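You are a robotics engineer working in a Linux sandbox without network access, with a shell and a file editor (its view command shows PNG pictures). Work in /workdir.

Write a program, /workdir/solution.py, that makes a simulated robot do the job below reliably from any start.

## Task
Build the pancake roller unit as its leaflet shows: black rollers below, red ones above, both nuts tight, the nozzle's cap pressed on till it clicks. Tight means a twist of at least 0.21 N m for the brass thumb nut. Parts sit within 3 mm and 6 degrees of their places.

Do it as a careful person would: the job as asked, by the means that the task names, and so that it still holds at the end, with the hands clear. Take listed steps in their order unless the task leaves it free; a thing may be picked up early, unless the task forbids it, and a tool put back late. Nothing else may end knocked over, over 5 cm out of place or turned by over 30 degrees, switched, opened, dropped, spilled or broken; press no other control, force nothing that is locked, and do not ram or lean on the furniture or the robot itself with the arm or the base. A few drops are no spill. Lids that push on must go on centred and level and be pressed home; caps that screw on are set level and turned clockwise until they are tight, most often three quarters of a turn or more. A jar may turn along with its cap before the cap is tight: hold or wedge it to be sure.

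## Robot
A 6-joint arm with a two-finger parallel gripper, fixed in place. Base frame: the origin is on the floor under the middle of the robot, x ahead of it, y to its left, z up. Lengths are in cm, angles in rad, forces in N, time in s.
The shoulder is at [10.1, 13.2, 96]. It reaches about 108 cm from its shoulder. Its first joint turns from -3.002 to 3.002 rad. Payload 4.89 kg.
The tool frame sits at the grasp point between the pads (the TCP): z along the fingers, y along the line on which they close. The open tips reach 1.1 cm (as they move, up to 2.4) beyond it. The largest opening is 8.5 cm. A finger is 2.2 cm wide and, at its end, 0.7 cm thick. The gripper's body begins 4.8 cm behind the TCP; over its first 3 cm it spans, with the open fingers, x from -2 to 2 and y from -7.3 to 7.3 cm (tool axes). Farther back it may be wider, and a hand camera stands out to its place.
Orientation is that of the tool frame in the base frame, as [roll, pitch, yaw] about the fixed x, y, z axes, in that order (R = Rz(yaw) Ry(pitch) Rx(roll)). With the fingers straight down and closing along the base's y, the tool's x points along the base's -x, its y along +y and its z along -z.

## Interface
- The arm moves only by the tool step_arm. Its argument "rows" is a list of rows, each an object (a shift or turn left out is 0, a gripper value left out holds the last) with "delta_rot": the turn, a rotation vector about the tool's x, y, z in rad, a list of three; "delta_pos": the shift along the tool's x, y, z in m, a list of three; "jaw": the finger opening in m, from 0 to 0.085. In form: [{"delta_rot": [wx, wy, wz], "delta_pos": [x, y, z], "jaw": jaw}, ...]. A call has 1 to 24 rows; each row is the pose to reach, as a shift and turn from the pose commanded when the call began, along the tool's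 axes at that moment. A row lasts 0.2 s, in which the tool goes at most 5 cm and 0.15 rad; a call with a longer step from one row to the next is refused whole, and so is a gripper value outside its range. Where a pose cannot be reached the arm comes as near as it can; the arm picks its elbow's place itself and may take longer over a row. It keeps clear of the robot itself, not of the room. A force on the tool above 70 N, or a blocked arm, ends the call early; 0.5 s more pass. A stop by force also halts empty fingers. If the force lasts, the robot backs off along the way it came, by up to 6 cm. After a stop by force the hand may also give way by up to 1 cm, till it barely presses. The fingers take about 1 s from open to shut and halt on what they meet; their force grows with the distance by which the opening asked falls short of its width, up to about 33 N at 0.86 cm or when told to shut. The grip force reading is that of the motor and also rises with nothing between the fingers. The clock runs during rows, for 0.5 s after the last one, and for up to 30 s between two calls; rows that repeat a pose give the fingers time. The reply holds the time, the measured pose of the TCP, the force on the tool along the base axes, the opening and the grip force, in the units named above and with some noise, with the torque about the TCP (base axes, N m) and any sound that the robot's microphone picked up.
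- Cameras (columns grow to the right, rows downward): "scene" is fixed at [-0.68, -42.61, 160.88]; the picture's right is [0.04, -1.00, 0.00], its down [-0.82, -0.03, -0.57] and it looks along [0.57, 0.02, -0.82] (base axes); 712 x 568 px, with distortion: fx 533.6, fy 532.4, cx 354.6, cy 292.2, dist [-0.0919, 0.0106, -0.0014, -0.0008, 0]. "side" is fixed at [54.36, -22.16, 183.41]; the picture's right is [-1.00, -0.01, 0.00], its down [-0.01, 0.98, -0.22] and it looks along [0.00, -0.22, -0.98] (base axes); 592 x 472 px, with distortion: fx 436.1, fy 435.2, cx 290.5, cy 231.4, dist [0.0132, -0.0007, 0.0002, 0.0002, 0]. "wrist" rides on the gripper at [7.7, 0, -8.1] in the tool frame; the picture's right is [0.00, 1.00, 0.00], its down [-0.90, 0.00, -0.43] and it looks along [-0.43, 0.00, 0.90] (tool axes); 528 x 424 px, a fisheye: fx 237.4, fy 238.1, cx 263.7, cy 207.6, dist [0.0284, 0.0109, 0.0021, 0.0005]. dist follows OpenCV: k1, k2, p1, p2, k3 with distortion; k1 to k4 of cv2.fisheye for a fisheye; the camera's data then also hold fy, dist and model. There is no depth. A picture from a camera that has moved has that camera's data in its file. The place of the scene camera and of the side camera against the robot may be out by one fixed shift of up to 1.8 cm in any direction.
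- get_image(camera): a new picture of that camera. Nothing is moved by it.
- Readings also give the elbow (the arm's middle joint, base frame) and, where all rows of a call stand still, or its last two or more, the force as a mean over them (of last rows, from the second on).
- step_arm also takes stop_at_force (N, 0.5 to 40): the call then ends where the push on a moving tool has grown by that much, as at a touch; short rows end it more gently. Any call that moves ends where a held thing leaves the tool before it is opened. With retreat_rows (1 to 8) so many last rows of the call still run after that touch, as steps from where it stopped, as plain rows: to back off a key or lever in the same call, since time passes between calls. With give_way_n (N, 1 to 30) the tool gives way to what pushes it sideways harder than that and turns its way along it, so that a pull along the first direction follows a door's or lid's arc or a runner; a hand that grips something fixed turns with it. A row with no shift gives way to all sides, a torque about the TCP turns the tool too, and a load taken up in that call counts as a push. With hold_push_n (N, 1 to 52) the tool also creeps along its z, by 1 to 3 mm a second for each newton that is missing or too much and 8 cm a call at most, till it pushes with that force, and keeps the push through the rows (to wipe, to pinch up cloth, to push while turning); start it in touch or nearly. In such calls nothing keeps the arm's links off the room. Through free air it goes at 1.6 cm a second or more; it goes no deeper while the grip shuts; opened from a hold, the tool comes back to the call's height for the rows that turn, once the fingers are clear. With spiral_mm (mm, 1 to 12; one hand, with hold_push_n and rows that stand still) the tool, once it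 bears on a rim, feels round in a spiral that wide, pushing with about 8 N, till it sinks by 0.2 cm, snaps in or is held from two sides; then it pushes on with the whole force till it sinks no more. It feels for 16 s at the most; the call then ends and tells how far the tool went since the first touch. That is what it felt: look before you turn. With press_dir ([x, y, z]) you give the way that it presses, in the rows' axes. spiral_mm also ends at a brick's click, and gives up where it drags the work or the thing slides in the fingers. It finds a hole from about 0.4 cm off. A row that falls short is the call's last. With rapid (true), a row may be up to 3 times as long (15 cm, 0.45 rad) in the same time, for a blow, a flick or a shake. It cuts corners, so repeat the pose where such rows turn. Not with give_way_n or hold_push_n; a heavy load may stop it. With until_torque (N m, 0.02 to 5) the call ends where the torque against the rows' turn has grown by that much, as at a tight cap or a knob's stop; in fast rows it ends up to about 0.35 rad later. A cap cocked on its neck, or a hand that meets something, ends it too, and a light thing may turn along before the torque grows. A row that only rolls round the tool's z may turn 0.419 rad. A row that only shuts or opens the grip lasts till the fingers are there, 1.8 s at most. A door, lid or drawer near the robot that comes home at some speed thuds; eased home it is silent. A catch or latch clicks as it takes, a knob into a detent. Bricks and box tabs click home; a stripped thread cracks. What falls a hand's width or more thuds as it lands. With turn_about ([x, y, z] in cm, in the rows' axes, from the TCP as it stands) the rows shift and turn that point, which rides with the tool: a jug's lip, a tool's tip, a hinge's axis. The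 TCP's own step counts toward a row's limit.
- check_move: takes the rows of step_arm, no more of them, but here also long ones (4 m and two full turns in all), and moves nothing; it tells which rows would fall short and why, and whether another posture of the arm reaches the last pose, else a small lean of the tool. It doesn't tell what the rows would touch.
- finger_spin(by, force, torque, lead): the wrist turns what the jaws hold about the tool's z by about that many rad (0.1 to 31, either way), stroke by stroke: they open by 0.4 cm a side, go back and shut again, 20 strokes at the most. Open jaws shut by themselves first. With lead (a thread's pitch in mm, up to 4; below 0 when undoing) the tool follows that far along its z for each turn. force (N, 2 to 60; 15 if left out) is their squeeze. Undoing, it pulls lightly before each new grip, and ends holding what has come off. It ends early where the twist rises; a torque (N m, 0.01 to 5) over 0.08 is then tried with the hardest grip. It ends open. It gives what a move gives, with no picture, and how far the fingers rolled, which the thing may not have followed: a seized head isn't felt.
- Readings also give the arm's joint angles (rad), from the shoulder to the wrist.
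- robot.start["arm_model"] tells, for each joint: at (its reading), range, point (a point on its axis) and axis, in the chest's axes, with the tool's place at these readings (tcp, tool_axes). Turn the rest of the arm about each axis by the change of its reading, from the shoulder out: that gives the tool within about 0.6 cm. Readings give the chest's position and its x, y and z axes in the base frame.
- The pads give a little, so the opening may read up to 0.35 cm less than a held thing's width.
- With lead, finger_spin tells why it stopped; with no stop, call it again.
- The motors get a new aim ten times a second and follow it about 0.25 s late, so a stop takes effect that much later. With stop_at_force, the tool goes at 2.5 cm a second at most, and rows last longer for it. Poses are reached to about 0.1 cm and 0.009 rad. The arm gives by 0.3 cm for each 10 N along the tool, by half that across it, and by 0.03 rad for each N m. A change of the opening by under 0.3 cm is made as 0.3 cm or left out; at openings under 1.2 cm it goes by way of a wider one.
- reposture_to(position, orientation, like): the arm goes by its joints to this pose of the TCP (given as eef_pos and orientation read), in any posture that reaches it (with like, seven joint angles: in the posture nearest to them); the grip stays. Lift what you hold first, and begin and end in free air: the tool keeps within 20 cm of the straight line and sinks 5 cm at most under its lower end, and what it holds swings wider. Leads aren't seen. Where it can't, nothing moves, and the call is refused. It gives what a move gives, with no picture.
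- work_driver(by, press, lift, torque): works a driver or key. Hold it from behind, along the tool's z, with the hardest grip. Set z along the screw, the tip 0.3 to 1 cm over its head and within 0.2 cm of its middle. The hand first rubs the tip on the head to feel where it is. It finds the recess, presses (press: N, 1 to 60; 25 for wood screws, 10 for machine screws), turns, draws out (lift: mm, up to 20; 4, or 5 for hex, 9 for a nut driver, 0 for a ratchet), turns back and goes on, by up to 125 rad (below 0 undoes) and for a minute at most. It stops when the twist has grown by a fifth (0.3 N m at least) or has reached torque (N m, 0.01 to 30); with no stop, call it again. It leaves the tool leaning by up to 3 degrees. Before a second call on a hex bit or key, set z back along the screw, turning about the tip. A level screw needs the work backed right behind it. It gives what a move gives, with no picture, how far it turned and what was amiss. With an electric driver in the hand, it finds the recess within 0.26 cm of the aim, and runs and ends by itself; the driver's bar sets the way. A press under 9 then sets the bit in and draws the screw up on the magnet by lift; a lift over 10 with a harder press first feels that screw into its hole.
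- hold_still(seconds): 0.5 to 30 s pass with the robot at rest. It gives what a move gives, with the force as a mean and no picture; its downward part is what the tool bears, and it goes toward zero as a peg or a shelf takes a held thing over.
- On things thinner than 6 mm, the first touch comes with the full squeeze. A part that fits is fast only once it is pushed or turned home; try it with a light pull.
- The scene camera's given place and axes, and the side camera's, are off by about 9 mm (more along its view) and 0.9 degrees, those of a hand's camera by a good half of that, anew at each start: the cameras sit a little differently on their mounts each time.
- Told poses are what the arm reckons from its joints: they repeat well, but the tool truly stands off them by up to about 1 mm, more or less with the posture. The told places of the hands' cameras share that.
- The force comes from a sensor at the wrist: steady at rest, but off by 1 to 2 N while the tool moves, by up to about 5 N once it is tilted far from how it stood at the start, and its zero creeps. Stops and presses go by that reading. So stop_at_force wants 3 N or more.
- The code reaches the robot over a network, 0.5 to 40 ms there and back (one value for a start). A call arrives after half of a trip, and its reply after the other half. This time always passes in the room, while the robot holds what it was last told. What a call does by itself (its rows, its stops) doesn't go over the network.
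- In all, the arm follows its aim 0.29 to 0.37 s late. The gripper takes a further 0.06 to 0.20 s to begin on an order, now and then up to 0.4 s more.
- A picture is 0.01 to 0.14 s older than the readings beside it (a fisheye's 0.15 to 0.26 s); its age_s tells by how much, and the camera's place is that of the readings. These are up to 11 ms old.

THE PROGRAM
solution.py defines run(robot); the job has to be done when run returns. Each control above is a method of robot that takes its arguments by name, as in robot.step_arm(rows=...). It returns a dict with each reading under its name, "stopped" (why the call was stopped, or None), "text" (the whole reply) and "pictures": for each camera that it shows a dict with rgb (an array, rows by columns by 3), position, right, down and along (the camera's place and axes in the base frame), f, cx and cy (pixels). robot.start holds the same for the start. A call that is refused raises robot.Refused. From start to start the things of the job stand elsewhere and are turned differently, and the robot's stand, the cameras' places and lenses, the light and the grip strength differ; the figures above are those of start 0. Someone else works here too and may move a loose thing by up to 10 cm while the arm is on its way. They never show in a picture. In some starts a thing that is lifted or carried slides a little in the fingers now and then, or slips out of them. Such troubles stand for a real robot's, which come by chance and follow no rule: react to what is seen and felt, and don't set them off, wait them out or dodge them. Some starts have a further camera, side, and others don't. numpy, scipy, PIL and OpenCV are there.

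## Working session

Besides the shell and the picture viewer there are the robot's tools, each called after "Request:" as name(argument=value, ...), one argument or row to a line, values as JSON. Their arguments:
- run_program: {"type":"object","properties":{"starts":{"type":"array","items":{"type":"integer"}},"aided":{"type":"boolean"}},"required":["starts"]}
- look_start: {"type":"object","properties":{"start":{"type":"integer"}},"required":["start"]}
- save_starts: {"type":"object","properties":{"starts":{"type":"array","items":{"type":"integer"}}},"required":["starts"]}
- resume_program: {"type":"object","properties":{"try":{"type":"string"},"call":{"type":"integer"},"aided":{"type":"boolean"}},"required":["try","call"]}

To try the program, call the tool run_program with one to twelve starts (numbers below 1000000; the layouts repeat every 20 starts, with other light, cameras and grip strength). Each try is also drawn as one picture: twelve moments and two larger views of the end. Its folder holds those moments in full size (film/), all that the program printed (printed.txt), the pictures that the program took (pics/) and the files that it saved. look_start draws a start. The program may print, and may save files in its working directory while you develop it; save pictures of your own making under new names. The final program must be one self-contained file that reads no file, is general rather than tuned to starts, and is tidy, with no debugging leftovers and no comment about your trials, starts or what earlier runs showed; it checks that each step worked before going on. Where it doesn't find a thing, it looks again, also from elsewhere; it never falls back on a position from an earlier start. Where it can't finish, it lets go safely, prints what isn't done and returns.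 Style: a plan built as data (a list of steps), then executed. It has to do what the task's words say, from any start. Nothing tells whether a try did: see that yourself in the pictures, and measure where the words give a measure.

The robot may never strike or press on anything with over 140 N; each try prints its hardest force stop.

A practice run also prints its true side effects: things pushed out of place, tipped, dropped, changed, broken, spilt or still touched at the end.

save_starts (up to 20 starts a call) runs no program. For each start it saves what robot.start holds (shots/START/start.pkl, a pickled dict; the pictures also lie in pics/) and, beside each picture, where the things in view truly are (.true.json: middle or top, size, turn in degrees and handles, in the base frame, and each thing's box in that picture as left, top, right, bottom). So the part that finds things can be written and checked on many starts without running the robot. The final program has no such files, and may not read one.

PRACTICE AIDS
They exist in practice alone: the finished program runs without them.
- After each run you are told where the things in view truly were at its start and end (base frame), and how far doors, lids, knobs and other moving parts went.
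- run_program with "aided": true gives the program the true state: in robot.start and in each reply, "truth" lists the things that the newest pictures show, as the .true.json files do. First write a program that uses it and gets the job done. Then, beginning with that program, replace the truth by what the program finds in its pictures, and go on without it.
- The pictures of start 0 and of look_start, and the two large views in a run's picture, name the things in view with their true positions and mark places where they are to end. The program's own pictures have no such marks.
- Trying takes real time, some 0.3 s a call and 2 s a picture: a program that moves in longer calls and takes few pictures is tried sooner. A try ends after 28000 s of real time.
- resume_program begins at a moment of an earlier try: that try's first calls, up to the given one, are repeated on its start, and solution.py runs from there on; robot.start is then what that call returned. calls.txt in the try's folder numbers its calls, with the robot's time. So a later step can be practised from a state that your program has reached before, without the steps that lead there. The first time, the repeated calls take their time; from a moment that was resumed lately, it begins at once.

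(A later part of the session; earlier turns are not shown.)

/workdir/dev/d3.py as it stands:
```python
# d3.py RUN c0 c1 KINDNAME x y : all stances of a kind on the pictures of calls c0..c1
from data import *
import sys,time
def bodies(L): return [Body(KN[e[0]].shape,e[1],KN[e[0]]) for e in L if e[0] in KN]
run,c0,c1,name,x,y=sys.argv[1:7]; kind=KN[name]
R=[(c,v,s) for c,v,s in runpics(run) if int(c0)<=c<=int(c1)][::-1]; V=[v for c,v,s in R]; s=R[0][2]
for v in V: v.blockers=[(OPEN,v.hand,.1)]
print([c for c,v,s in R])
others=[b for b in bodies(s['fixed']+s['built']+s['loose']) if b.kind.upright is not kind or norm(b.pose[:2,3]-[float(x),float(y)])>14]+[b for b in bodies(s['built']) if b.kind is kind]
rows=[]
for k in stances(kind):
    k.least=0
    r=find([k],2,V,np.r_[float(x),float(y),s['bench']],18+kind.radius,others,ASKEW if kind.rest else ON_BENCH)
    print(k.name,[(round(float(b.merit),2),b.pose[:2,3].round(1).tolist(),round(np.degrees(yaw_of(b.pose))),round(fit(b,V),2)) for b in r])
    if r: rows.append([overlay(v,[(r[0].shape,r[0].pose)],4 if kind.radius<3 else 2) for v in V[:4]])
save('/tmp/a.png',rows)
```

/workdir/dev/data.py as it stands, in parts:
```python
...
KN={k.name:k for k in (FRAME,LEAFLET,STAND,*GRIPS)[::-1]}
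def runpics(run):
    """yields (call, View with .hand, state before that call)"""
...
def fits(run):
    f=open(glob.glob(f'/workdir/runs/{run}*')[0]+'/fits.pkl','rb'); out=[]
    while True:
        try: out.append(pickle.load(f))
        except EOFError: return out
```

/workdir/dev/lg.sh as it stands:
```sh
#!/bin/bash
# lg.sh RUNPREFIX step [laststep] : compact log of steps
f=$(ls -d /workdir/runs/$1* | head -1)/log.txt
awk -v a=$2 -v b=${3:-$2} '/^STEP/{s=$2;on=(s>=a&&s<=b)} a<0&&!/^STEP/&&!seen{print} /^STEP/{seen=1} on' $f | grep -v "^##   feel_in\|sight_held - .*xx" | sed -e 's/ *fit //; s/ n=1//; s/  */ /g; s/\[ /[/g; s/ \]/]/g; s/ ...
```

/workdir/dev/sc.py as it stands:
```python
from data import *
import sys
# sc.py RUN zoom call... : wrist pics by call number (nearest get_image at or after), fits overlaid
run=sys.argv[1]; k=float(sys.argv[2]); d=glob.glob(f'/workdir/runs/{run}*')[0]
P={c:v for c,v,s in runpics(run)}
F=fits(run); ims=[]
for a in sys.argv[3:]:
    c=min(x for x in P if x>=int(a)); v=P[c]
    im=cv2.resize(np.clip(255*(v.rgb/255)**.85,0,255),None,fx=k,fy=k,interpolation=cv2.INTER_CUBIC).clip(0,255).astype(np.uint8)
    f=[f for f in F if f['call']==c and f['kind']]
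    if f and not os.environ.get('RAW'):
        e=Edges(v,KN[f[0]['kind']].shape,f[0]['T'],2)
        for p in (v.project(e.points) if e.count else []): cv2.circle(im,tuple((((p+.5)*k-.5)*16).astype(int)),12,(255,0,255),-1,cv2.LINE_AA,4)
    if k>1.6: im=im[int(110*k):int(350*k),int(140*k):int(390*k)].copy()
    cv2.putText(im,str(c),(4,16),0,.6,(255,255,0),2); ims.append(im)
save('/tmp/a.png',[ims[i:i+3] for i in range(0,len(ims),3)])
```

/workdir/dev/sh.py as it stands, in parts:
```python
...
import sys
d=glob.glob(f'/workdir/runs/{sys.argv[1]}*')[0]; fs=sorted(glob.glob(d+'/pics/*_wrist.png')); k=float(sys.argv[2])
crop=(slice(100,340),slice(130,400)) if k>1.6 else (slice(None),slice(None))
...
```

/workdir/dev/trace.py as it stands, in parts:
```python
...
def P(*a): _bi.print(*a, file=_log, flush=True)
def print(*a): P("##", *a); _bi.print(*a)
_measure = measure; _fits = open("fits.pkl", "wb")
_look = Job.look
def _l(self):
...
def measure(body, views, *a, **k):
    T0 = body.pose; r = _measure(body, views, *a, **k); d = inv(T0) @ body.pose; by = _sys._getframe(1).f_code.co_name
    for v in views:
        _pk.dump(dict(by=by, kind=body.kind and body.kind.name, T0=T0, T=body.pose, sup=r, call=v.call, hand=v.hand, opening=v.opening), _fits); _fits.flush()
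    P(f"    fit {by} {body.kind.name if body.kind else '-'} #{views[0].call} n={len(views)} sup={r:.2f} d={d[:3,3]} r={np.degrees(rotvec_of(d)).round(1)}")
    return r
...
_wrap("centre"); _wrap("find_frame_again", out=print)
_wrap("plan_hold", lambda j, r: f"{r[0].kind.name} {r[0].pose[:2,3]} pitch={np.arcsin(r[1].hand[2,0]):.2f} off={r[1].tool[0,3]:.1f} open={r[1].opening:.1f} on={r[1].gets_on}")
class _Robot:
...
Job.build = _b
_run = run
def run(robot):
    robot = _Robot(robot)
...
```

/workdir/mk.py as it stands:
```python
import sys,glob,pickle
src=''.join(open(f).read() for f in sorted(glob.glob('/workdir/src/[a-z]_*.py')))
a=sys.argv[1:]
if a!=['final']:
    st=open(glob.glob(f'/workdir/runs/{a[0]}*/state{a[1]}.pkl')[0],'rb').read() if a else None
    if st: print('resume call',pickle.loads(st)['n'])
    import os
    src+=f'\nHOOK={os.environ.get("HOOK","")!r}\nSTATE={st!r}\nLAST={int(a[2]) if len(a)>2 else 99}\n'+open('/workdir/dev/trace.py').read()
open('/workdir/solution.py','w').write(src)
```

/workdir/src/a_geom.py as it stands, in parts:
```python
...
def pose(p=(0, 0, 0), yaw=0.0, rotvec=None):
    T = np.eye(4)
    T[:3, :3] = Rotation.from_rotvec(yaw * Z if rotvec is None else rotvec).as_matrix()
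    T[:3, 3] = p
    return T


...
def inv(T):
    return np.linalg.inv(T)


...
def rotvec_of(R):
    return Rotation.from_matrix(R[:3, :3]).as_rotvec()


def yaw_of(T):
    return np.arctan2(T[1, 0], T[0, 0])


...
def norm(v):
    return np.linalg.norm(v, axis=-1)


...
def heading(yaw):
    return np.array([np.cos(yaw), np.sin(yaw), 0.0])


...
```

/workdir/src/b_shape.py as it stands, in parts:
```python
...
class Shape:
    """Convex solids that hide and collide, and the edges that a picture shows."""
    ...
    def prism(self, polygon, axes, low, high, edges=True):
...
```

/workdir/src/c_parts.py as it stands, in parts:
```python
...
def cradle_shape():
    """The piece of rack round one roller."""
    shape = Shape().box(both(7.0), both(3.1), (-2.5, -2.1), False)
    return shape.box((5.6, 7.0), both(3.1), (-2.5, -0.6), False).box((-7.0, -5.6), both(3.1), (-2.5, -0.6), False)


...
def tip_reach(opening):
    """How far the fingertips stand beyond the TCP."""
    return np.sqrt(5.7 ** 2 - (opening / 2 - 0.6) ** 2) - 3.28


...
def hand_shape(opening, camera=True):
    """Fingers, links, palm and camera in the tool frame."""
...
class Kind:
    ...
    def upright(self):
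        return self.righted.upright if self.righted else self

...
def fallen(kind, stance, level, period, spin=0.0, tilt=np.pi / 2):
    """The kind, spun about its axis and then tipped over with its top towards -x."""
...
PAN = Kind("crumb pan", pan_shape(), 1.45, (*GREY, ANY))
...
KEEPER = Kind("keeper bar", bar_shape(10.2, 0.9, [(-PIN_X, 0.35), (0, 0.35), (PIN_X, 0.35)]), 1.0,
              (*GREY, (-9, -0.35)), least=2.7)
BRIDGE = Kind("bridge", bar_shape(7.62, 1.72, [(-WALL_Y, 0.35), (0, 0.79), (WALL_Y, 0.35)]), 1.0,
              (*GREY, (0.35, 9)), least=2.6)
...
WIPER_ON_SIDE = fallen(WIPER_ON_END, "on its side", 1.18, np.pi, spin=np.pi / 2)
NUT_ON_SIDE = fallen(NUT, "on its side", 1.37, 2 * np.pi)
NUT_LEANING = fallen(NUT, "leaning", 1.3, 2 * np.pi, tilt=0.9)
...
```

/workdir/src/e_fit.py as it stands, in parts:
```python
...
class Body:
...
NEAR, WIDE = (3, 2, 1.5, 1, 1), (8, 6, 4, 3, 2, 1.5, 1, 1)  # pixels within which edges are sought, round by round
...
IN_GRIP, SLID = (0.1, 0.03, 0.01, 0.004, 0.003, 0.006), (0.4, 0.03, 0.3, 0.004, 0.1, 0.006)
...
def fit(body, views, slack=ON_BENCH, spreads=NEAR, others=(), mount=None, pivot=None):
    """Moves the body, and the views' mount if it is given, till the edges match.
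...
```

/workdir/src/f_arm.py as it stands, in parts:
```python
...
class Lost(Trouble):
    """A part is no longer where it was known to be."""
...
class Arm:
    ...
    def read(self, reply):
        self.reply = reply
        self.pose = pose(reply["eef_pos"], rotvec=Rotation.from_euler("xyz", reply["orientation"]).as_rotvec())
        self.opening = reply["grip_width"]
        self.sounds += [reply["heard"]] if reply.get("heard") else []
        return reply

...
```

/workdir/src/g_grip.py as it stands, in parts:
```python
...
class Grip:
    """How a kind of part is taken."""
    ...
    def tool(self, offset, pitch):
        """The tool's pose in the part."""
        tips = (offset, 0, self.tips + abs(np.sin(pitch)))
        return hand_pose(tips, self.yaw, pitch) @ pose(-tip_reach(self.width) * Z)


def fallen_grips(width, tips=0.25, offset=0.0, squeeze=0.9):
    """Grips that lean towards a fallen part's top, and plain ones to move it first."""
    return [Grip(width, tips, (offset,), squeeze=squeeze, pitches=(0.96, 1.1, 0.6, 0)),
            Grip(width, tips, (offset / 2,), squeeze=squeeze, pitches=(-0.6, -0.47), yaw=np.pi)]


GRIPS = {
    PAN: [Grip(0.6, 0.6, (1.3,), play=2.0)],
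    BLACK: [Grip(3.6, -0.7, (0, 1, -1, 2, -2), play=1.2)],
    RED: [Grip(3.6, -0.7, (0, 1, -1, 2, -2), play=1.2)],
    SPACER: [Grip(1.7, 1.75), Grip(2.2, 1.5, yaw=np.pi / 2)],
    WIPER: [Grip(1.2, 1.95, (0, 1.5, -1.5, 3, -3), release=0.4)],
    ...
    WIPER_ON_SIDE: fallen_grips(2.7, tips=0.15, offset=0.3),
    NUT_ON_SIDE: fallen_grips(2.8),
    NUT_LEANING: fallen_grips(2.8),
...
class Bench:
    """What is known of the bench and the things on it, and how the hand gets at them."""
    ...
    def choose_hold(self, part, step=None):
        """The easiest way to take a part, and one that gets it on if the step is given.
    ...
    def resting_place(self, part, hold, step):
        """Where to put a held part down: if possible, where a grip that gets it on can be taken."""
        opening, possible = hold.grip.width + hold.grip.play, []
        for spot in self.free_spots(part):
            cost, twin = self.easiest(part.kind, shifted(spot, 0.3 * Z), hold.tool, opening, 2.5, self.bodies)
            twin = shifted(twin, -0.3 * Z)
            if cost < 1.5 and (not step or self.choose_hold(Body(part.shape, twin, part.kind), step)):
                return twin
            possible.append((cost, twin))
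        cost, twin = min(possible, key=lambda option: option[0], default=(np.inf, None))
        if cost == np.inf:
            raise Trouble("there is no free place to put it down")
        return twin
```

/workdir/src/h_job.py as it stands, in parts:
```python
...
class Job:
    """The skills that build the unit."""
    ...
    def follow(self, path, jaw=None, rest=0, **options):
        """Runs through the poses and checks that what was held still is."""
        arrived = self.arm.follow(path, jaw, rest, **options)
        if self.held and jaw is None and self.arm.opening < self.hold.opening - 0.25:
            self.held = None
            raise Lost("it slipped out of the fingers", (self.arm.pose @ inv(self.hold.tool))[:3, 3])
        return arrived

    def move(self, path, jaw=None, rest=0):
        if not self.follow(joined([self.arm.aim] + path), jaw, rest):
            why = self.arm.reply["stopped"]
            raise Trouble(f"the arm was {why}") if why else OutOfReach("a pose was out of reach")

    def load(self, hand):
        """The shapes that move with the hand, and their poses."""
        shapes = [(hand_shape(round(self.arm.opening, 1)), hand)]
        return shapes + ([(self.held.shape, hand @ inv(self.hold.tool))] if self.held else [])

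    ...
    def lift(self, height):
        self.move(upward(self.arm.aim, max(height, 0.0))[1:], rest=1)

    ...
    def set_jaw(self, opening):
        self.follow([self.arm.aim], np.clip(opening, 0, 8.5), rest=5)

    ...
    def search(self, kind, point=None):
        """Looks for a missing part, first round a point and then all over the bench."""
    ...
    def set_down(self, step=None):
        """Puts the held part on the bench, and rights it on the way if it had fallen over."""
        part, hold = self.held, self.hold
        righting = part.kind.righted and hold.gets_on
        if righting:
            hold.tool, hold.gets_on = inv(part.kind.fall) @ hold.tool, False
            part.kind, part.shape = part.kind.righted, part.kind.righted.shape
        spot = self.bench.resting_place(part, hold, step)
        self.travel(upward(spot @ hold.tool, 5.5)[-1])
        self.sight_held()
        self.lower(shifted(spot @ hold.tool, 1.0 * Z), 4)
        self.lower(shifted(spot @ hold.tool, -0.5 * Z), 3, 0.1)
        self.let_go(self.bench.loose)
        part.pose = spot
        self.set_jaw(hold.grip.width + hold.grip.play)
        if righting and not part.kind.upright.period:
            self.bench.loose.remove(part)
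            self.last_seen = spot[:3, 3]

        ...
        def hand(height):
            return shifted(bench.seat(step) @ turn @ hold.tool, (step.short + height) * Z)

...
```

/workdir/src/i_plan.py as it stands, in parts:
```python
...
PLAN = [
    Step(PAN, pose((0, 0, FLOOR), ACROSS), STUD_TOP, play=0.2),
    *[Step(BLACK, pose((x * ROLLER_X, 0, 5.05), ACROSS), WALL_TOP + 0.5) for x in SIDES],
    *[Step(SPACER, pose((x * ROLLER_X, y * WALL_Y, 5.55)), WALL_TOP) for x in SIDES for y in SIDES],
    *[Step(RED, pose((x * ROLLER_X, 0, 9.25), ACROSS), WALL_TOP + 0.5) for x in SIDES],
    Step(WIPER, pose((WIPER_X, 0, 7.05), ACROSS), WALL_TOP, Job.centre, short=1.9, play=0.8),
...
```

```bash
cd /workdir && python3 - <<'EOF'
p='dev/trace.py'; s=open(p).read()
s=s.replace("""    for v in views:
        _pk""","""    if by == "find": return r
    for v in views:
        _pk""")
s=s.replace('def print(*a): P("##", *a); _bi.print(*a)','def print(*a):\n    P("##", *a)\n    if a[0].startswith(("Stopped", "The hand")): _bi.print(*a)')
s=s.replace("_run = run\n","""def drop_test(steps, seed=0):
    fetch, done, rng = Job.fetch, set(), np.random.default_rng(seed)
    def f(self, step):
        fetch(self, step); i = PLAN.index(step)
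        if i in steps and i not in done:
            done.add(i); self.lift(rng.uniform(5, 10))
            self.move([self.arm.aim @ pose(rotvec=[rng.uniform(-.3, .3), rng.uniform(-.2, .2), 0])])
            self.held = None; self.set_jaw(self.hold.grip.width + 2)
            raise Lost("DROP", (self.arm.pose @ inv(self.hold.tool))[:3, 3])
    Job.fetch = f
_run = run
""")
open(p,'w').write(s)

p='src/c_parts.py'; s=open(p).read()
s=s.replace('''NUT_ON_SIDE =''','''KEEPER_TOPPLING = fallen(KEEPER, "toppling", 1.0, np.pi, spin=np.pi / 2, tilt=0.85)
KEEPER_ON_EDGE = fallen(KEEPER_TOPPLING, "on its edge", 1.8, np.pi, tilt=np.pi / 2 - 0.85)
BRIDGE_TOPPLING = fallen(BRIDGE, "toppling", 1.0, np.pi, spin=np.pi / 2, tilt=0.85)
BRIDGE_ON_EDGE = fallen(BRIDGE_TOPPLING, "on its edge", 3.44, np.pi, tilt=np.pi / 2 - 0.85)
NUT_ON_SIDE =''',1)
open(p,'w').write(s)

p='src/g_grip.py'; s=open(p).read()
s=s.replace('''        tips = (offset, 0, self.tips + abs(np.sin(pitch)))
''','''        tips = offset * heading(self.yaw) + (self.tips + abs(np.sin(pitch))) * Z
''')
s=s.replace("(offset / 2,)","(-offset / 2,)")
s=s.replace('''    NUT_ON_SIDE: fallen''','''    KEEPER_ON_EDGE: [Grip(1.0, 1.15, (0, 3, -3), play=1.0, release=0.3, yaw=np.pi / 2, pitches=(0,))],
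    BRIDGE_ON_EDGE: [Grip(1.0, 2.2, (0, 3, -3), play=1.0, release=0.3, yaw=np.pi / 2, pitches=(0,))],
    NUT_ON_SIDE: fallen''')
s=s.replace('''        opening, possible = hold.grip.width + hold.grip.play, []
''','''        opening, possible = hold.grip.width + hold.grip.play, []
        step = step if part.kind in GRIPS else None
''')
open(p,'w').write(s)
p='src/h_job.py'; s=open(p).read()
s=s.replace("if righting and not part.kind.upright.period:","if righting and (part.kind not in GRIPS or not part.kind.upright.period):")
open(p,'w').write(s)
EOF
cat > dev/sm.py <<'EOF'
# sm.py RUNPREFIX : one line per try with its messages
import sys,glob,re
for d in sorted(glob.glob(f'/workdir/runs/{sys.argv[1]}*')):
    out=[];step=-1;last=None
    for l in open(d+'/log.txt'):
        if l.startswith('STEP'): step=int(l.split()[1])
        m=None
        if l.startswith('##'): m=re.sub(r'^## +([a-z ]+: )?','',l.strip()); m=re.sub(r'set_down t=\d+ (#\d+).*',r'set_down\1',m).replace('it ','').replace('was not where had been seen','moved').replace(' out of the fingers','')
        elif 'plan_hold' in l and (re.search(r' (on its|leaning|upside)',l) or 'on=False' in l): m='<'+re.sub(r'.*#\d+ ','',l.split('[')[0]).strip()+(' off' if 'on=False' in l else '')+'>'
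        elif 'centre t=' in l: m=None
        if m:
            if step!=last: out.append(f'| {step}:'); last=step
            out.append(m+';')
    print(d.split('/')[-1],'last',step,' '.join(out)[:int(sys.argv[2]) if len(sys.argv)>2 else 1500])
EOF
cd dev && export OMP_NUM_THREADS=1 OPENBLAS_NUM_THREADS=1 && python3 d3.py 018_start20 220 228 "keeper bar" 76.1 -55.9 && python3 - <<'EOF'
from data import *
s=pickle.load(open('/workdir/runs/018_start20/state10.pkl','rb'))
dec=lambda L:[Body(KN[e[0]].shape,e[1],KN[e[0]]) if e[0] else Body(cradle_shape(),e[1]) for e in L]
b=Bench(s['bench']); b.fixed,b.loose,b.built=dec(s['fixed']),dec(s['loose']),dec(s['built']); b.frame=b.fixed.pop(0)
b.worktop=Shape().prism(cv2.convexHull(np.float32(s['top'][:,:2]))[:,0],(X,Y,Z),50,99,False)
b.loose=[x for x in b.loose if norm(x.pose[:2,3]-[76.1,-55.9])>2]
for k in GRIPS:
    if k.righted:
        step=[st for st in PLAN if st.kind is k.upright][0]; out=[]
        for yaw in np.radians([0,50,100,200,290]):
            h=b.choose_hold(Body(k.shape,pose((46,-48,s['bench']),yaw),k),step)
            out.append(None if h is None else round(float(np.arcsin(h.hand[2,0])),2))
        print(k.name,out)
EOF
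```

```text
[222, 224, 226, 228]
keeper bar [(1.63, [90.3, -35.8], 45, np.float64(0.44))]
keeper bar on its edge [(3.76, [77.1, -56.7], 132, np.float64(1.0)), (2.31, [63.3, -77.0], 49, np.float64(0.43))]
spacer on its edge [-0.47, -0.47, -0.47, -0.47, -0.47]
spacer on its face [-0.47, -0.47, -0.47, -0.47, -0.47]
wiper on its end [-0.47, -0.47, -0.47, -0.47, -0.47]
wiper on its side [-0.47, -0.47, -0.47, -0.47, -0.47]
keeper bar on its edge [0.0, 0.0, 0.0, 0.0, 0.0]
bridge on its edge [0.0, 0.0, 0.0, 0.0, 0.0]
thumb nut on its side [0.96, 0.96, 0.96, None, None]
thumb nut leaning [-0.47, -0.47, -0.47, None, -0.47]
thumb nut upside down [-0.47, -0.47, -0.47, -0.47, -0.47]
nozzle on its side [-0.47, -0.47, -0.47, None, -0.47]
nozzle leaning [-0.47, -0.47, -0.47, None, -0.47]
cap on its side [0.96, 0.96, 0.96, None, None]
cap upside down [0.96, 0.96, 0.96, 0.96, 0.96]
```

```bash
cd /workdir && HOOK="drop_test(range(17), int(abs(_t.time()))%1000)" python3 mk.py
```

```text
(no output)
```

Request:
run_program(
  starts=[21,27,28,30],
)

```text
start 21: the program ran to its end; ended at 633 s after 315 calls; force stops 0; side effects: none; picture: runs/019_start21/film.png
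truly, at the start (base frame, cm): roller frame middle [53.8, -41.0, 80.6], turned -134.0 degrees; crumb pan middle [65.9, -10.6, 74.9], turned -132.0 degrees; black roller middle [87.4, -22.6, 76.5], turned -136.0 degrees; black roller middle [78.5, -31.1, 76.5], turned -136.0 degrees; red roller middle [74.0, -35.4, 76.5], turned -136.0 degrees; red roller middle [82.9, -26.9, 76.5], turned -136.0 degrees; blue spacer middle [29.0, -47.1, 75.6], turned -1.0 degrees; blue spacer middle [58.5, -57.3, 75.6], turned 62.0 degrees; blue spacer middle [53.4, -59.4, 75.6], turned 21.0 degrees; blue spacer middle [32.7, -44.1, 75.6], turned 79.0 degrees; yellow wiper middle [30.1, -52.7, 75.3], turned -45.0 degrees; keeper bar middle [37.6, -65.0, 74.5], turned -127.0 degrees; keeper bar middle [43.9, -71.4, 74.5], turned 56.0 degrees; white bridge middle [36.2, -58.0, 74.5], turned -47.0 degrees; batter nozzle middle [17.9, -56.6, 76.4], turned 93.0 degrees; brass thumb nut middle [49.1, -27.6, 74.8], turned 33.0 degrees
truly, at the end (base frame, cm): roller frame middle [53.8, -41.0, 80.6], turned -134.0 degrees; crumb pan middle [53.9, -41.3, 75.9], turned -134.0 degrees; black roller middle [87.4, -22.6, 76.5], turned -136.0 degrees; black roller middle [78.5, -31.1, 76.5], turned -136.0 degrees; red roller middle [74.0, -35.4, 76.5], turned -136.0 degrees; red roller middle [82.9, -26.9, 76.5], turned -136.0 degrees; blue spacer middle [29.0, -47.1, 75.6], turned -1.0 degrees; blue spacer middle [58.5, -57.3, 75.6], turned 62.0 degrees; blue spacer middle [53.4, -59.4, 75.6], turned 21.0 degrees; blue spacer middle [32.7, -44.1, 75.6], turned 79.0 degrees; yellow wiper middle [30.1, -52.7, 75.3], turned -45.0 degrees; keeper bar middle [37.6, -65.0, 74.5], turned -127.0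 degrees; keeper bar middle [43.9, -71.4, 74.5], turned 56.0 degrees; white bridge middle [36.2, -58.0, 74.5], turned -47.0 degrees; batter nozzle middle [17.9, -56.6, 76.4], turned 93.0 degrees; brass thumb nut middle [49.1, -27.6, 74.8], turned 33.0 degrees
Stopped: it could not be put in. Not done: crumb pan, black roller, black roller, spacer, spacer, spacer, spacer, red roller, red roller, wiper, keeper bar, keeper bar, bridge, thumb nut, thumb nut, nozzle, cap

start 27: the program ran to its end; ended at 2281 s after 841 calls; force stops 0; side effects: none; picture: runs/019_start27/film.png
truly, at the start (base frame, cm): roller frame middle [60.1, -39.9, 80.6], turned -140.0 degrees; crumb pan middle [69.2, -8.0, 74.9], turned -120.0 degrees; black roller middle [88.7, -15.8, 76.5], turned -128.0 degrees; black roller middle [81.0, -25.5, 76.5], turned -128.0 degrees; red roller middle [77.1, -30.4, 76.5], turned -128.0 degrees; red roller middle [84.8, -20.7, 76.5], turned -128.0 degrees; blue spacer middle [42.9, -59.4, 75.6], turned 56.0 degrees; blue spacer middle [59.4, -22.7, 75.6], turned 79.0 degrees; blue spacer middle [38.9, -39.7, 75.6], turned -90.0 degrees; blue spacer middle [26.2, -44.6, 75.6], turned 57.0 degrees; yellow wiper middle [23.2, -53.0, 75.3], turned -147.0 degrees; keeper bar middle [49.4, -73.7, 74.5], turned 32.0 degrees; keeper bar middle [47.7, -64.7, 74.5], turned -135.0 degrees; white bridge middle [38.9, -54.4, 74.5], turned -45.0 degrees; batter nozzle middle [49.1, -53.0, 76.4], turned 126.0 degrees; brass thumb nut middle [46.6, -26.9, 74.8], turned 132.0 degrees
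truly, at the end (base frame, cm): roller frame middle [60.1, -39.9, 80.6], turned -140.0 degrees; crumb pan middle [60.1, -39.9, 75.9], turned -140.0 degrees; black roller middle [56.5, -43.0, 79.0], turned -140.0 degrees; black roller middle [63.8, -36.9, 79.0], turned -140.0 degrees; red roller middle [63.9, -36.8, 83.2], turned -140.0 degrees; red roller middle [56.4, -43.0, 83.2], turned -140.0 degrees; blue spacer middle [60.5, -47.8, 81.1], turned 40.0 degrees; blue spacer middle [67.8, -41.6, 81.1], turned 40.0 degrees; blue spacer middle [59.8, -32.1, 81.1], turned 41.0 degrees; blue spacer middle [52.5, -38.2, 81.1], turned -140.0 degrees; yellow wiper middle [54.5, -44.7, 82.3], turned -140.0 degrees; keeper bar middle [64.3, -44.6, 84.3], turned -140.0 degrees; keeper bar middle [56.2, -35.2, 84.3], turned 40.0 degrees; white bridge middle [60.3, -39.9, 85.3], turned 40.0 degrees; batter nozzle middle [60.2, -39.9, 86.0], turned -41.0 degrees; brass thumb nut middle [64.1, -44.6, 86.6], turned -165.0 degrees

start 28: the program ran to its end; ended at 2247 s after 823 calls; force stops 0; side effects: none; picture: runs/019_start28/film.png
truly, at the start (base frame, cm): roller frame middle [70.8, -46.7, 80.6], turned 31.0 degrees; crumb pan middle [82.2, -10.6, 74.9], turned -139.0 degrees; black roller middle [97.5, -21.7, 76.5], turned -145.0 degrees; black roller middle [87.3, -28.8, 76.5], turned -145.0 degrees; red roller middle [82.2, -32.3, 76.5], turned -145.0 degrees; red roller middle [92.4, -25.3, 76.5], turned -145.0 degrees; blue spacer middle [67.3, -28.0, 75.6], turned -29.0 degrees; blue spacer middle [53.6, -30.0, 75.6], turned -17.0 degrees; blue spacer middle [41.1, -65.8, 75.6], turned 167.0 degrees; blue spacer middle [32.3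, -50.1, 75.6], turned -18.0 degrees; yellow wiper middle [41.8, -55.9, 75.3], turned -23.0 degrees; keeper bar middle [51.8, -66.8, 74.5], turned -133.0 degrees; keeper bar middle [57.3, -70.7, 74.5], turned -123.0 degrees; white bridge middle [51.1, -59.7, 74.5], turned -42.0 degrees; batter nozzle middle [46.7, -45.6, 76.4], turned -19.0 degrees; brass thumb nut middle [63.1, -33.9, 74.8], turned -169.0 degrees
truly, at the end (base frame, cm): roller frame middle [70.8, -46.7, 80.6], turned 31.0 degrees; crumb pan middle [71.0, -46.6, 75.9], turned -149.0 degrees; black roller middle [74.9, -44.2, 79.0], turned -148.0 degrees; black roller middle [66.7, -49.1, 79.0], turned -148.0 degrees; red roller middle [66.7, -49.3, 83.2], turned -149.0 degrees; red roller middle [74.9, -44.3, 83.2], turned -149.0 degrees; blue spacer middle [63.5, -43.9, 81.1], turned -149.0 degrees; blue spacer middle [78.1, -49.5, 81.1], turned -149.0 degrees; blue spacer middle [71.7, -38.9, 81.1], turned -149.0 degrees; blue spacer middle [69.9, -54.5, 81.1], turned 31.0 degrees; yellow wiper middle [77.2, -42.8, 82.3], turned 31.0 degrees; keeper bar middle [74.0, -52.0, 84.3], turned -149.0 degrees; keeper bar middle [67.6, -41.4, 84.3], turned 31.0 degrees; white bridge middle [70.8, -46.8, 85.3], turned -149.0 degrees; batter nozzle middle [70.7, -46.8, 86.0], turned 42.0 degrees; brass thumb nut middle [74.0, -52.0, 86.6], turned 179.0 degrees

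start 30: the program ran to its end; ended at 2341 s after 869 calls; force stops 0; side effects: none; picture: runs/019_start30/film.png
truly, at the start (base frame, cm): roller frame middle [67.7, -55.2, 80.6], turned 142.0 degrees; crumb pan middle [77.6, -24.8, 74.9], turned 35.0 degrees; black roller middle [93.3, -34.8, 76.5], turned -139.0 degrees; black roller middle [83.9, -42.9, 76.5], turned -139.0 degrees; red roller middle [79.3, -47.0, 76.5], turned -139.0 degrees; red roller middle [88.6, -38.8, 76.5], turned -139.0 degrees; blue spacer middle [59.9, -32.9, 75.6], turned -61.0 degrees; blue spacer middle [52.2, -63.4, 75.6], turned 166.0 degrees; blue spacer middle [45.4, -65.6, 75.6], turned 47.0 degrees; blue spacer middle [48.4, -59.1, 75.6], turned 47.0 degrees; yellow wiper middle [33.0, -66.0, 75.3], turned 135.0 degrees; keeper bar middle [50.5, -75.8, 74.5], turned -130.0 degrees; keeper bar middle [58.6, -75.4, 74.5], turned -133.0 degrees; white bridge middle [39.1, -73.9, 74.5], turned -48.0 degrees; batter nozzle middle [34.8, -56.1, 76.4], turned -122.0 degrees; brass thumb nut middle [69.6, -39.4, 74.8], turned 89.0 degrees
truly, at the end (base frame, cm): roller frame middle [67.7, -55.2, 80.6], turned 142.0 degrees; crumb pan middle [67.7, -55.3, 75.9], turned -38.0 degrees; black roller middle [63.9, -52.3, 79.0], turned 142.0 degrees; black roller middle [71.5, -58.2, 79.0], turned 142.0 degrees; red roller middle [71.4, -58.1, 83.2], turned 142.0 degrees; red roller middle [63.9, -52.3, 83.2], turned 142.0 degrees; blue spacer middle [67.6, -63.0, 81.1], turned -38.0 degrees; blue spacer middle [60.1, -57.1, 81.1], turned -38.0 degrees; blue spacer middle [67.7, -47.4, 81.1], turned -38.0 degrees; blue spacer middle [75.3, -53.2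, 81.1], turned -38.0 degrees; yellow wiper middle [61.8, -50.7, 82.3], turned 142.0 degrees; keeper bar middle [71.6, -50.4, 84.3], turned -38.0 degrees; keeper bar middle [63.9, -60.1, 84.3], turned -38.0 degrees; white bridge middle [67.7, -55.3, 85.3], turned -38.0 degrees; batter nozzle middle [67.6, -55.3, 86.0], turned -95.0 degrees; brass thumb nut middle [63.9, -60.1, 86.6], turned 81.0 degrees
```

```bash
cd /workdir && python3 dev/sm.py 019
```

```text
019_start21 last 0 | 0: DROP; is off the middle of its seat; the fingers did not close on as planned; was not found; was not found; was not found; was not found; was not found; was not found; Stopped: could not be put in. Not done: crumb pan, black roller, black roller, spacer, spacer, spacer, spacer, red roller, red roller, wiper, keeper bar, keeper bar, bridge, thumb nut, thumb nut, nozzle, cap;
019_start27 last 16 | 0: DROP; | 1: DROP; | 2: DROP; | 3: DROP; | 4: <spacer on its face>; set_down#187; DROP; <spacer on its face>; set_down#219; | 5: DROP; <spacer on its face>; set_down#266; | 6: moved; <spacer on its edge>; set_down#307; DROP; <spacer on its face>; set_down#338; | 7: DROP; | 8: DROP; | 9: DROP; | 10: DROP; <keeper bar on its edge>; set_down#481; | 11: a pose was out of reach; set_down#519; | 12: DROP; | 13: DROP; | 14: <thumb nut upside down>; set_down#622; <thumb nut on its side>; set_down#646; DROP; <thumb nut upside down>; set_down#684; <thumb nut on its side>; set_down#708; | 15: DROP; <nozzle leaning>; set_down#775; | 16: DROP;
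019_start28 last 16 | 0: DROP; moved; | 1: DROP; | 2: DROP; | 3: DROP; <spacer on its face>; set_down#185; | 4: DROP; <spacer on its face>; set_down#233; | 5: DROP; | 6: DROP; <spacer on its edge>; set_down#311; | 7: DROP; | 8: DROP; | 9: DROP; | 10: DROP; | 11: DROP; | 12: DROP; <bridge on its edge>; set_down#515; | 13: DROP; <thumb nut upside down>; set_down#566; | 14: <thumb nut on its side>; set_down#616; DROP; <thumb nut upside down>; set_down#655; <thumb nut on its side off>; set_down#678; <thumb nut on its side>; set_down#692; | 15: DROP; <nozzle leaning>; set_down#756; | 16: DROP;
019_start30 last 16 | 0: DROP; | 1: DROP; | 2: a pose was out of reach; set_down#122; | 3: DROP; <spacer on its edge>; set_down#169; | 4: DROP; <spacer on its face>; set_down#215; | 5: DROP; <spacer on its face>; set_down#265; | 6: DROP; <spacer on its face>; set_down#311; moved; <spacer on its face>; set_down#337; | 7: DROP; | 8: DROP; | 9: DROP; | 10: DROP; | 11: a pose was out of reach; set_down#497; | 12: DROP; | 13: DROP; <thumb nut upside down>; set_down#577; <thumb nut on its side>; set_down#601; | 14: DROP; <thumb nut upside down>; set_down#666; <thumb nut on its side>; set_down#690; | 15: DROP; <nozzle leaning>; set_down#755; | 16: DROP; <cap upside down>; set_down#808; <cap on its side>; set_down#830;
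```

```bash
cd /workdir && dev/lg.sh 019_start21 0 | head -32; for r in 018_start20 018_start25 019_start27 019_start28 019_start30; do dev/lg.sh $r 0 | grep -v "^find\| find" | tail -7 | grep "held\|inspect\|lower"; done
```

```text
STEP 0 crumb pan #41 t=89 cpu=100
 plan_hold t=89 #41 crumb pan [65.8 -10.65] pitch=0.00 off=1.3 open=2.6 on=True
take crumb pan #45 sup=0.70 d=[-0.07 -0.13 0] r=[0 0 -0.1]
 lower t=130 #46 left=-0.03 F=[0.5, -0.3, -0.2] 
 set_jaw t=132 #47 open=0.59 g=29.1
held crumb pan #48 sup=0.70 d=[-0.06 0 0] r=[0 0 0]
 ! 51 step_arm None thud [64.98, -9.92, 86.97] 2.59 
 set_jaw t=137 #51 open=2.59 g=0.1
## crumb pan: DROP
 find crumb pan [(0, 2.46, [65.2, -10.8])]
 plan_hold t=150 #60 crumb pan [65.15 -10.82] pitch=-0.00 off=1.3 open=2.6 on=True
take crumb pan #62 sup=0.70 d=[-0.06 -0.1 0] r=[0 0 -0.1]
 lower t=160 #63 left=-0.07 F=[0.1, 0.0, 0.1] 
 set_jaw t=162 #64 open=0.59 g=29.4
held crumb pan #65 sup=0.70 d=[0 -0.01 0] r=[-0.1 0 -0.1]
 lower t=170 #67 left=0.07 F=[0.6, 0.2, -1.6] 
held crumb pan #68 sup=0.60 d=[0.02 -0.02 0] r=[-0.1 0 0]
frame #68 sup=0.73 d=[0.01 0.03 0] r=[0 0 0]
 lower t=183 #72 left=0.41 F=[0.0, 0.1, -1.0] stop=True
held crumb pan #74 sup=0.70 d=[0.06 0.02 -0.17] r=[0.1 -2.8 0.1]
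frame #74 sup=0.70 d=[0.06 0.01 0] r=[0 0 0]
 lower t=197 #78 left=0.49 F=[0.6, -0.2, 0.3] stop=True
 ! 79 step_arm  2: it sank and bears again, or is held from two sidesNone [53.09, -40.49, 78.07] 0.59 
 feel_in t=208 #79 F=[1.3, 0.4, -0.2]  2: it sank and bears again, or is held from two sides
 set_jaw t=210 #80 open=1.41 g=0.2
frame #82 sup=0.75 d=[-0.08 0.05 0] r=[0 0 -0.1]
inspect crumb pan #82 sup=0.50 d=[-0.22 0.18 -0.09] r=[-0.2 0.2 0.2]
## crumb pan: it is off the middle of its seat
 lower t=216 #83 left=-0.06 F=[0.5, -0.1, 0.6] 
 set_jaw t=218 #84 open=0.59 g=28.8
held crumb pan #85 sup=0.12 d=[0.04 0 0.09] r=[0 5.4 -0.1]
 set_jaw t=221 #86 open=1.41 g=0.1
 lower t=147 #51 left=0.02 F=[-0.4, 0.2, -1.6] 
held crumb pan #52 sup=0.78 d=[-0.02 -0.01 0.06] r=[0 0.1 0]
 lower t=160 #56 left=0.16 F=[-0.4, 0.8, 1.5] 
inspect crumb pan #59 sup=0.73 d=[-0.02 0.08 0] r=[0 0 -0.1]
 lower t=147 #52 left=-0.01 F=[0.8, -0.2, -1.5] 
held crumb pan #53 sup=0.76 d=[-0.01 -0.02 0] r=[-0.2 0 0.1]
 lower t=160 #57 left=0.11 F=[1.5, 0.3, 2.4] 
inspect crumb pan #60 sup=0.75 d=[-0.03 -0.01 0] r=[0 0 0.2]
 lower t=176 #68 left=0.01 F=[0.0, 0.1, -2.0] 
held crumb pan #69 sup=0.75 d=[-0.01 -0.03 0] r=[-0.1 0 0.2]
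 lower t=189 #73 left=0.08 F=[-0.6, 0.4, 1.5] 
inspect crumb pan #76 sup=0.56 d=[0.03 -0.06 0] r=[0 0 -0.5]
 lower t=202 #80 left=-0.03 F=[-1.4, 0.4, -1.9] 
held crumb pan #81 sup=0.82 d=[0 0 0] r=[0 0 0.2]
 lower t=215 #85 left=0.13 F=[-0.9, -0.8, 2.0] 
inspect crumb pan #88 sup=0.67 d=[-0.04 -0.19 0] r=[0 0 -0.6]
 lower t=175 #67 left=-0.03 F=[-0.1, -0.4, -2.0] 
held crumb pan #68 sup=0.81 d=[0.05 0.02 0] r=[0.1 0 0]
 lower t=188 #72 left=0.13 F=[-0.4, -0.7, 1.4] 
inspect crumb pan #75 sup=0.76 d=[-0.02 -0.04 0] r=[0 0 0.2]
```

```bash
cd /workdir/dev && python3 sc.py 019_start21 1.1 68 74 82 85 && sed -n '72,82p' ../runs/019_start21/calls.txt | cut -c1-150
```

```text
72 182.7 s step_arm
73 184.5 s step_arm
74 184.5 s get_image
75 185.5 s step_arm
76 190.1 s step_arm
77 194.7 s step_arm
78 197.2 s step_arm
79 208.1 s step_arm
80 210.1 s step_arm
81 211.5 s step_arm
82 211.5 s get_image
```

View /tmp/a.png

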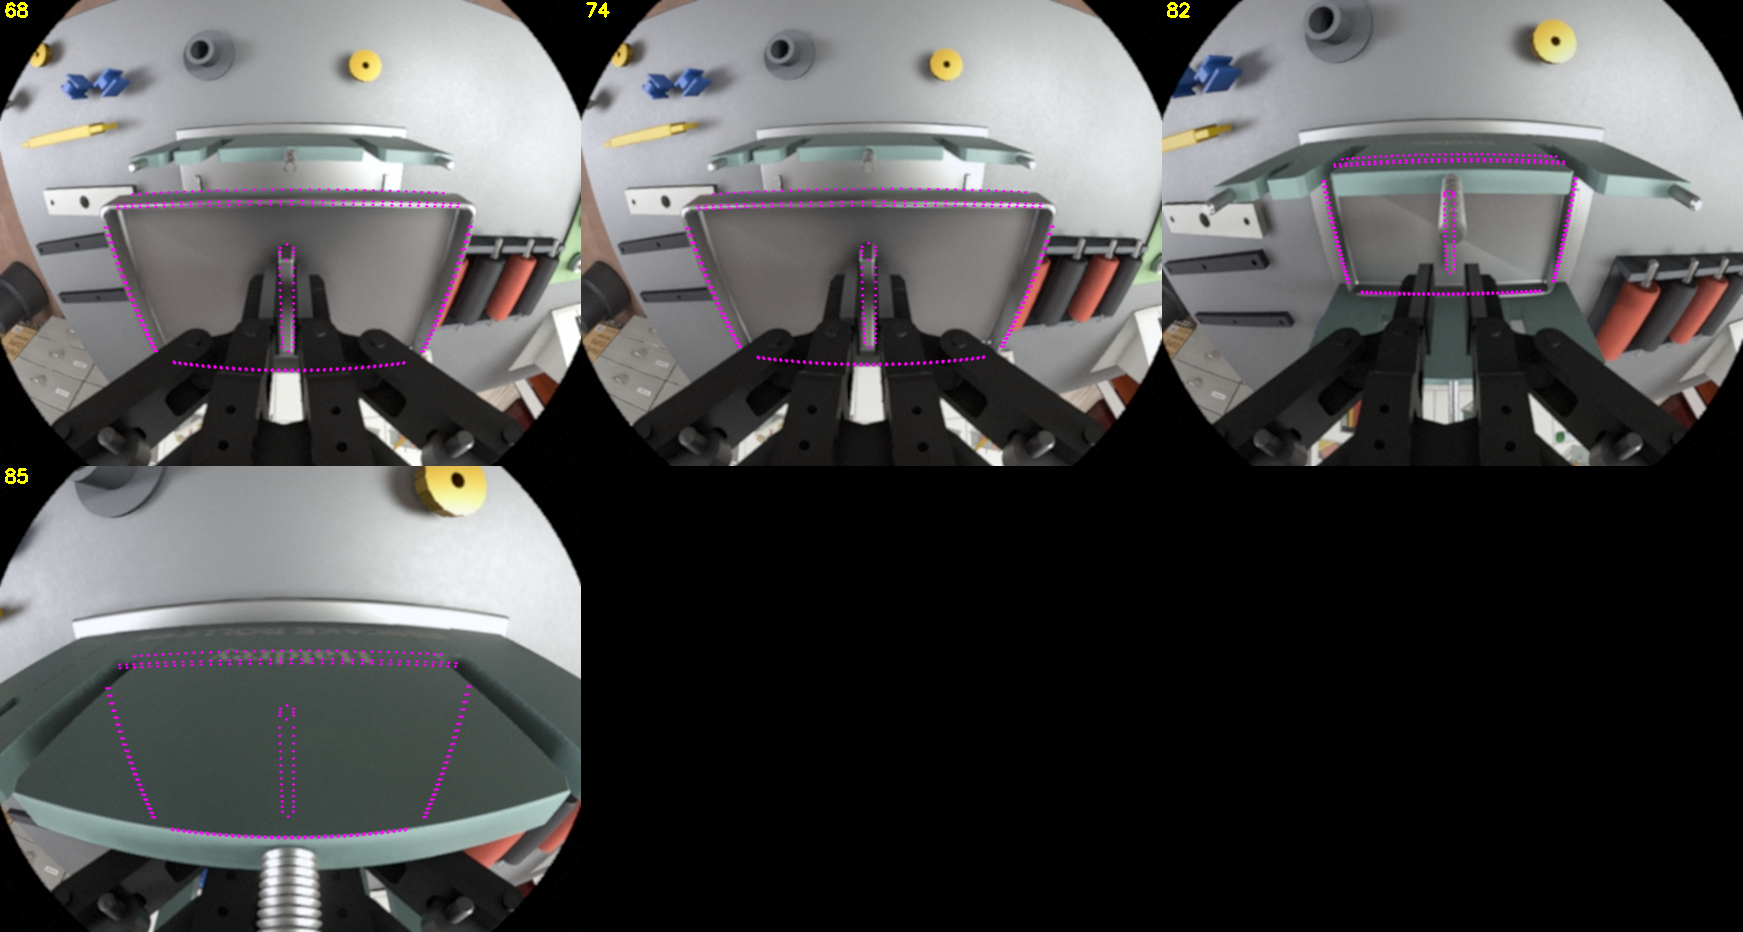

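```bash
cd /workdir/dev && export OMP_NUM_THREADS=1 OPENBLAS_NUM_THREADS=1 && cat > d7.py <<'EOF'
from data import *
np.set_printoptions(suppress=True,precision=2)
for run,calls in (('019_start21',(65,68,74)),('019_start28',(81,)),('018_start25',(53,))):
    P={c:v for c,v,s in runpics(run)}; F=fits(run)
    for c in calls:
        f=[f for f in F if f['call']==c and f['by']=='sight_held'][0]; v=P[c]; v.blockers=[(hand_shape(round(f['opening'],1),False),f['hand'],.1)]
        pads=f['hand']@pose((tip_reach(f['opening'])-.5)*Z); out=[]
        for t in (0,-.05,.05,-.1,.1):
            b=Body(PAN.shape,pads@pose(rotvec=t*Y)@inv(pads)@f['T0']); s=fit(b,[v],SLID,NEAR,pivot=pads); d=inv(pads)@b.pose@inv(f['T0'])@pads
            out.append(f"{s:.2f}:({d[0,3]:.2f},{d[2,3]:.2f},{np.degrees(rotvec_of(d)[1]):.1f})")
        print(run,c,*out)
EOF
python3 d7.py; cd ..; dev/lg.sh 019_start28 0 | tail -7; grep calibrate runs/019_start28/log.txt runs/019_start21/log.txt
```

```text
019_start21 65 0.69:(0.01,-0.00,0.2) 0.70:(0.01,-0.01,0.2) 0.69:(0.01,-0.01,0.2) 0.46:(0.01,-0.06,-5.3) 0.40:(0.03,-0.00,3.3)
019_start21 68 0.60:(0.01,0.00,-0.3) 0.60:(0.01,-0.00,-0.3) 0.51:(0.06,-0.08,1.0) 0.44:(0.03,-0.09,-5.7) 0.52:(0.08,-0.17,2.7)
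019_start21 74 0.70:(0.01,0.11,2.8) 0.49:(0.00,-0.01,-3.3) 0.71:(0.01,0.11,2.8) 0.49:(0.00,-0.01,-3.3) 0.50:(0.05,0.04,4.8)
019_start28 81 0.81:(-0.00,0.02,0.1) 0.83:(-0.00,-0.01,-0.4) 0.81:(-0.00,0.02,0.2) 0.82:(-0.00,-0.03,-0.9) 0.62:(0.04,-0.03,3.3)
018_start25 53 0.76:(-0.02,0.05,-0.1) 0.75:(-0.02,0.05,-0.1) 0.74:(-0.02,0.05,0.0) 0.77:(-0.01,0.03,-0.5) 0.69:(0.02,-0.03,3.7)
 lower t=202 #80 left=-0.03 F=[-1.4, 0.4, -1.9] 
held crumb pan #81 sup=0.82 d=[0 0 0] r=[0 0 0.2]
frame #81 sup=0.78 d=[0 -0.01 0] r=[0 0 0]
 lower t=215 #85 left=0.13 F=[-0.9, -0.8, 2.0] 
 set_jaw t=217 #86 open=1.41 g=0.0
frame #88 sup=0.77 d=[-0.01 -0.02 0] r=[0 0 0]
inspect crumb pan #88 sup=0.67 d=[-0.04 -0.19 0] r=[0 0 -0.6]
runs/019_start28/log.txt:  calibrate t=97 #43 [0.48 0.06 0.04] [ 0.75  4.88 -9.07] frame [ 70.84 -46.68  74.08] 31.5
runs/019_start21/log.txt:  calibrate t=89 #41 [0.28 0.04 0.37] [-5.82 -1.67  2.77] frame [ 53.82 -40.98  74.01] -134.0
```

```bash
cd /workdir/dev && export OMP_NUM_THREADS=1 OPENBLAS_NUM_THREADS=1 && cat > d8.py <<'EOF'
from data import *
np.set_printoptions(suppress=True,precision=2)
for run in ('019_start28','019_start27','019_start30','018_start20','018_start25','019_start21'):
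    F=fits(run); i=[k for k,f in enumerate(F) if f['by']=='inspect'][0]
    fr=F[i-1]['T']; ins=F[i]; h=[f for f in F[:i] if f['by']=='sight_held'][-1]; fr0=F[i-2]['T']
    e=lambda T:(T[:3,3],np.degrees(rotvec_of(pose(yaw=-np.round(yaw_of(T)/(np.pi/2))*np.pi/2)@T@pose(rotvec=np.pi*X*(T[2,2]<0)))).round(1))
    print(run,'held',*e(inv(fr0)@h['T']),'hand',*e(inv(fr0)@h['hand']),'| after: hand',*e(inv(fr)@ins['hand']),'pan',*e(inv(fr)@ins['T']))
EOF
python3 d8.py
```

```text
019_start28 held [ 0.01 -0.03 13.76] [0.1 0.1 0.3] hand [-0.    1.23 16.67] [ 0.3 -0.   0.1] | after: hand [ 0.02  1.28 10.25] [ 0.1 -0.  -0.4] pan [ 0.19 -0.04  1.  ] [-0.  -0.  -0.6]
019_start27 held [-0.05  0.02 13.81] [-0.   0.   0.3] hand [-0.02 -1.35 16.86] [ 0.2  0.1 -0.3] | after: hand [ 0.05 -1.46 10.43] [ 0.1  0.1 -0.8] pan [-0.06 -0.03  1.  ] [-0.  -0.  -0.5]
019_start30 held [-0.05 -0.02 13.77] [-0.1  0.2  0.2] hand [-0.04 -1.24 16.77] [-0.2  0.1  0.1] | after: hand [-0.03 -1.26 10.4 ] [-0.1  0.1  0.1] pan [-0.04  0.02  1.  ] [ 0.  -0.   0.2]
018_start20 held [ 0.05  0.01 13.87] [ 0.1 -0.1  0. ] hand [ 0.07 -1.31 16.87] [ 0.2 -0.4 -0. ] | after: hand [ 0.06 -1.3  10.48] [ 0.2 -0.2  0.1] pan [0.08 0.02 1.  ] [-0.  -0.  -0.1]
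018_start25 held [ 0.03  0.   13.79] [-0.2  0.3  0.3] hand [ 0.05 -1.35 16.77] [-0.1  0.4  0.3] | after: hand [ 0.03 -1.35 10.42] [-0.1  0.2  0.3] pan [-0.01  0.03  1.  ] [-0.  -0.   0.2]
019_start21 held [-0.04  0.06 13.57] [ 0.8 -2.7 -0.3] hand [-0.08 -1.01 16.67] [ 0.9  0.1 -0.4] | after: hand [ 0.18 -0.95 10.53] [-0.3  2.7 -0.1] pan [0.18 0.22 0.91] [-0.2  0.2  0.2]
```

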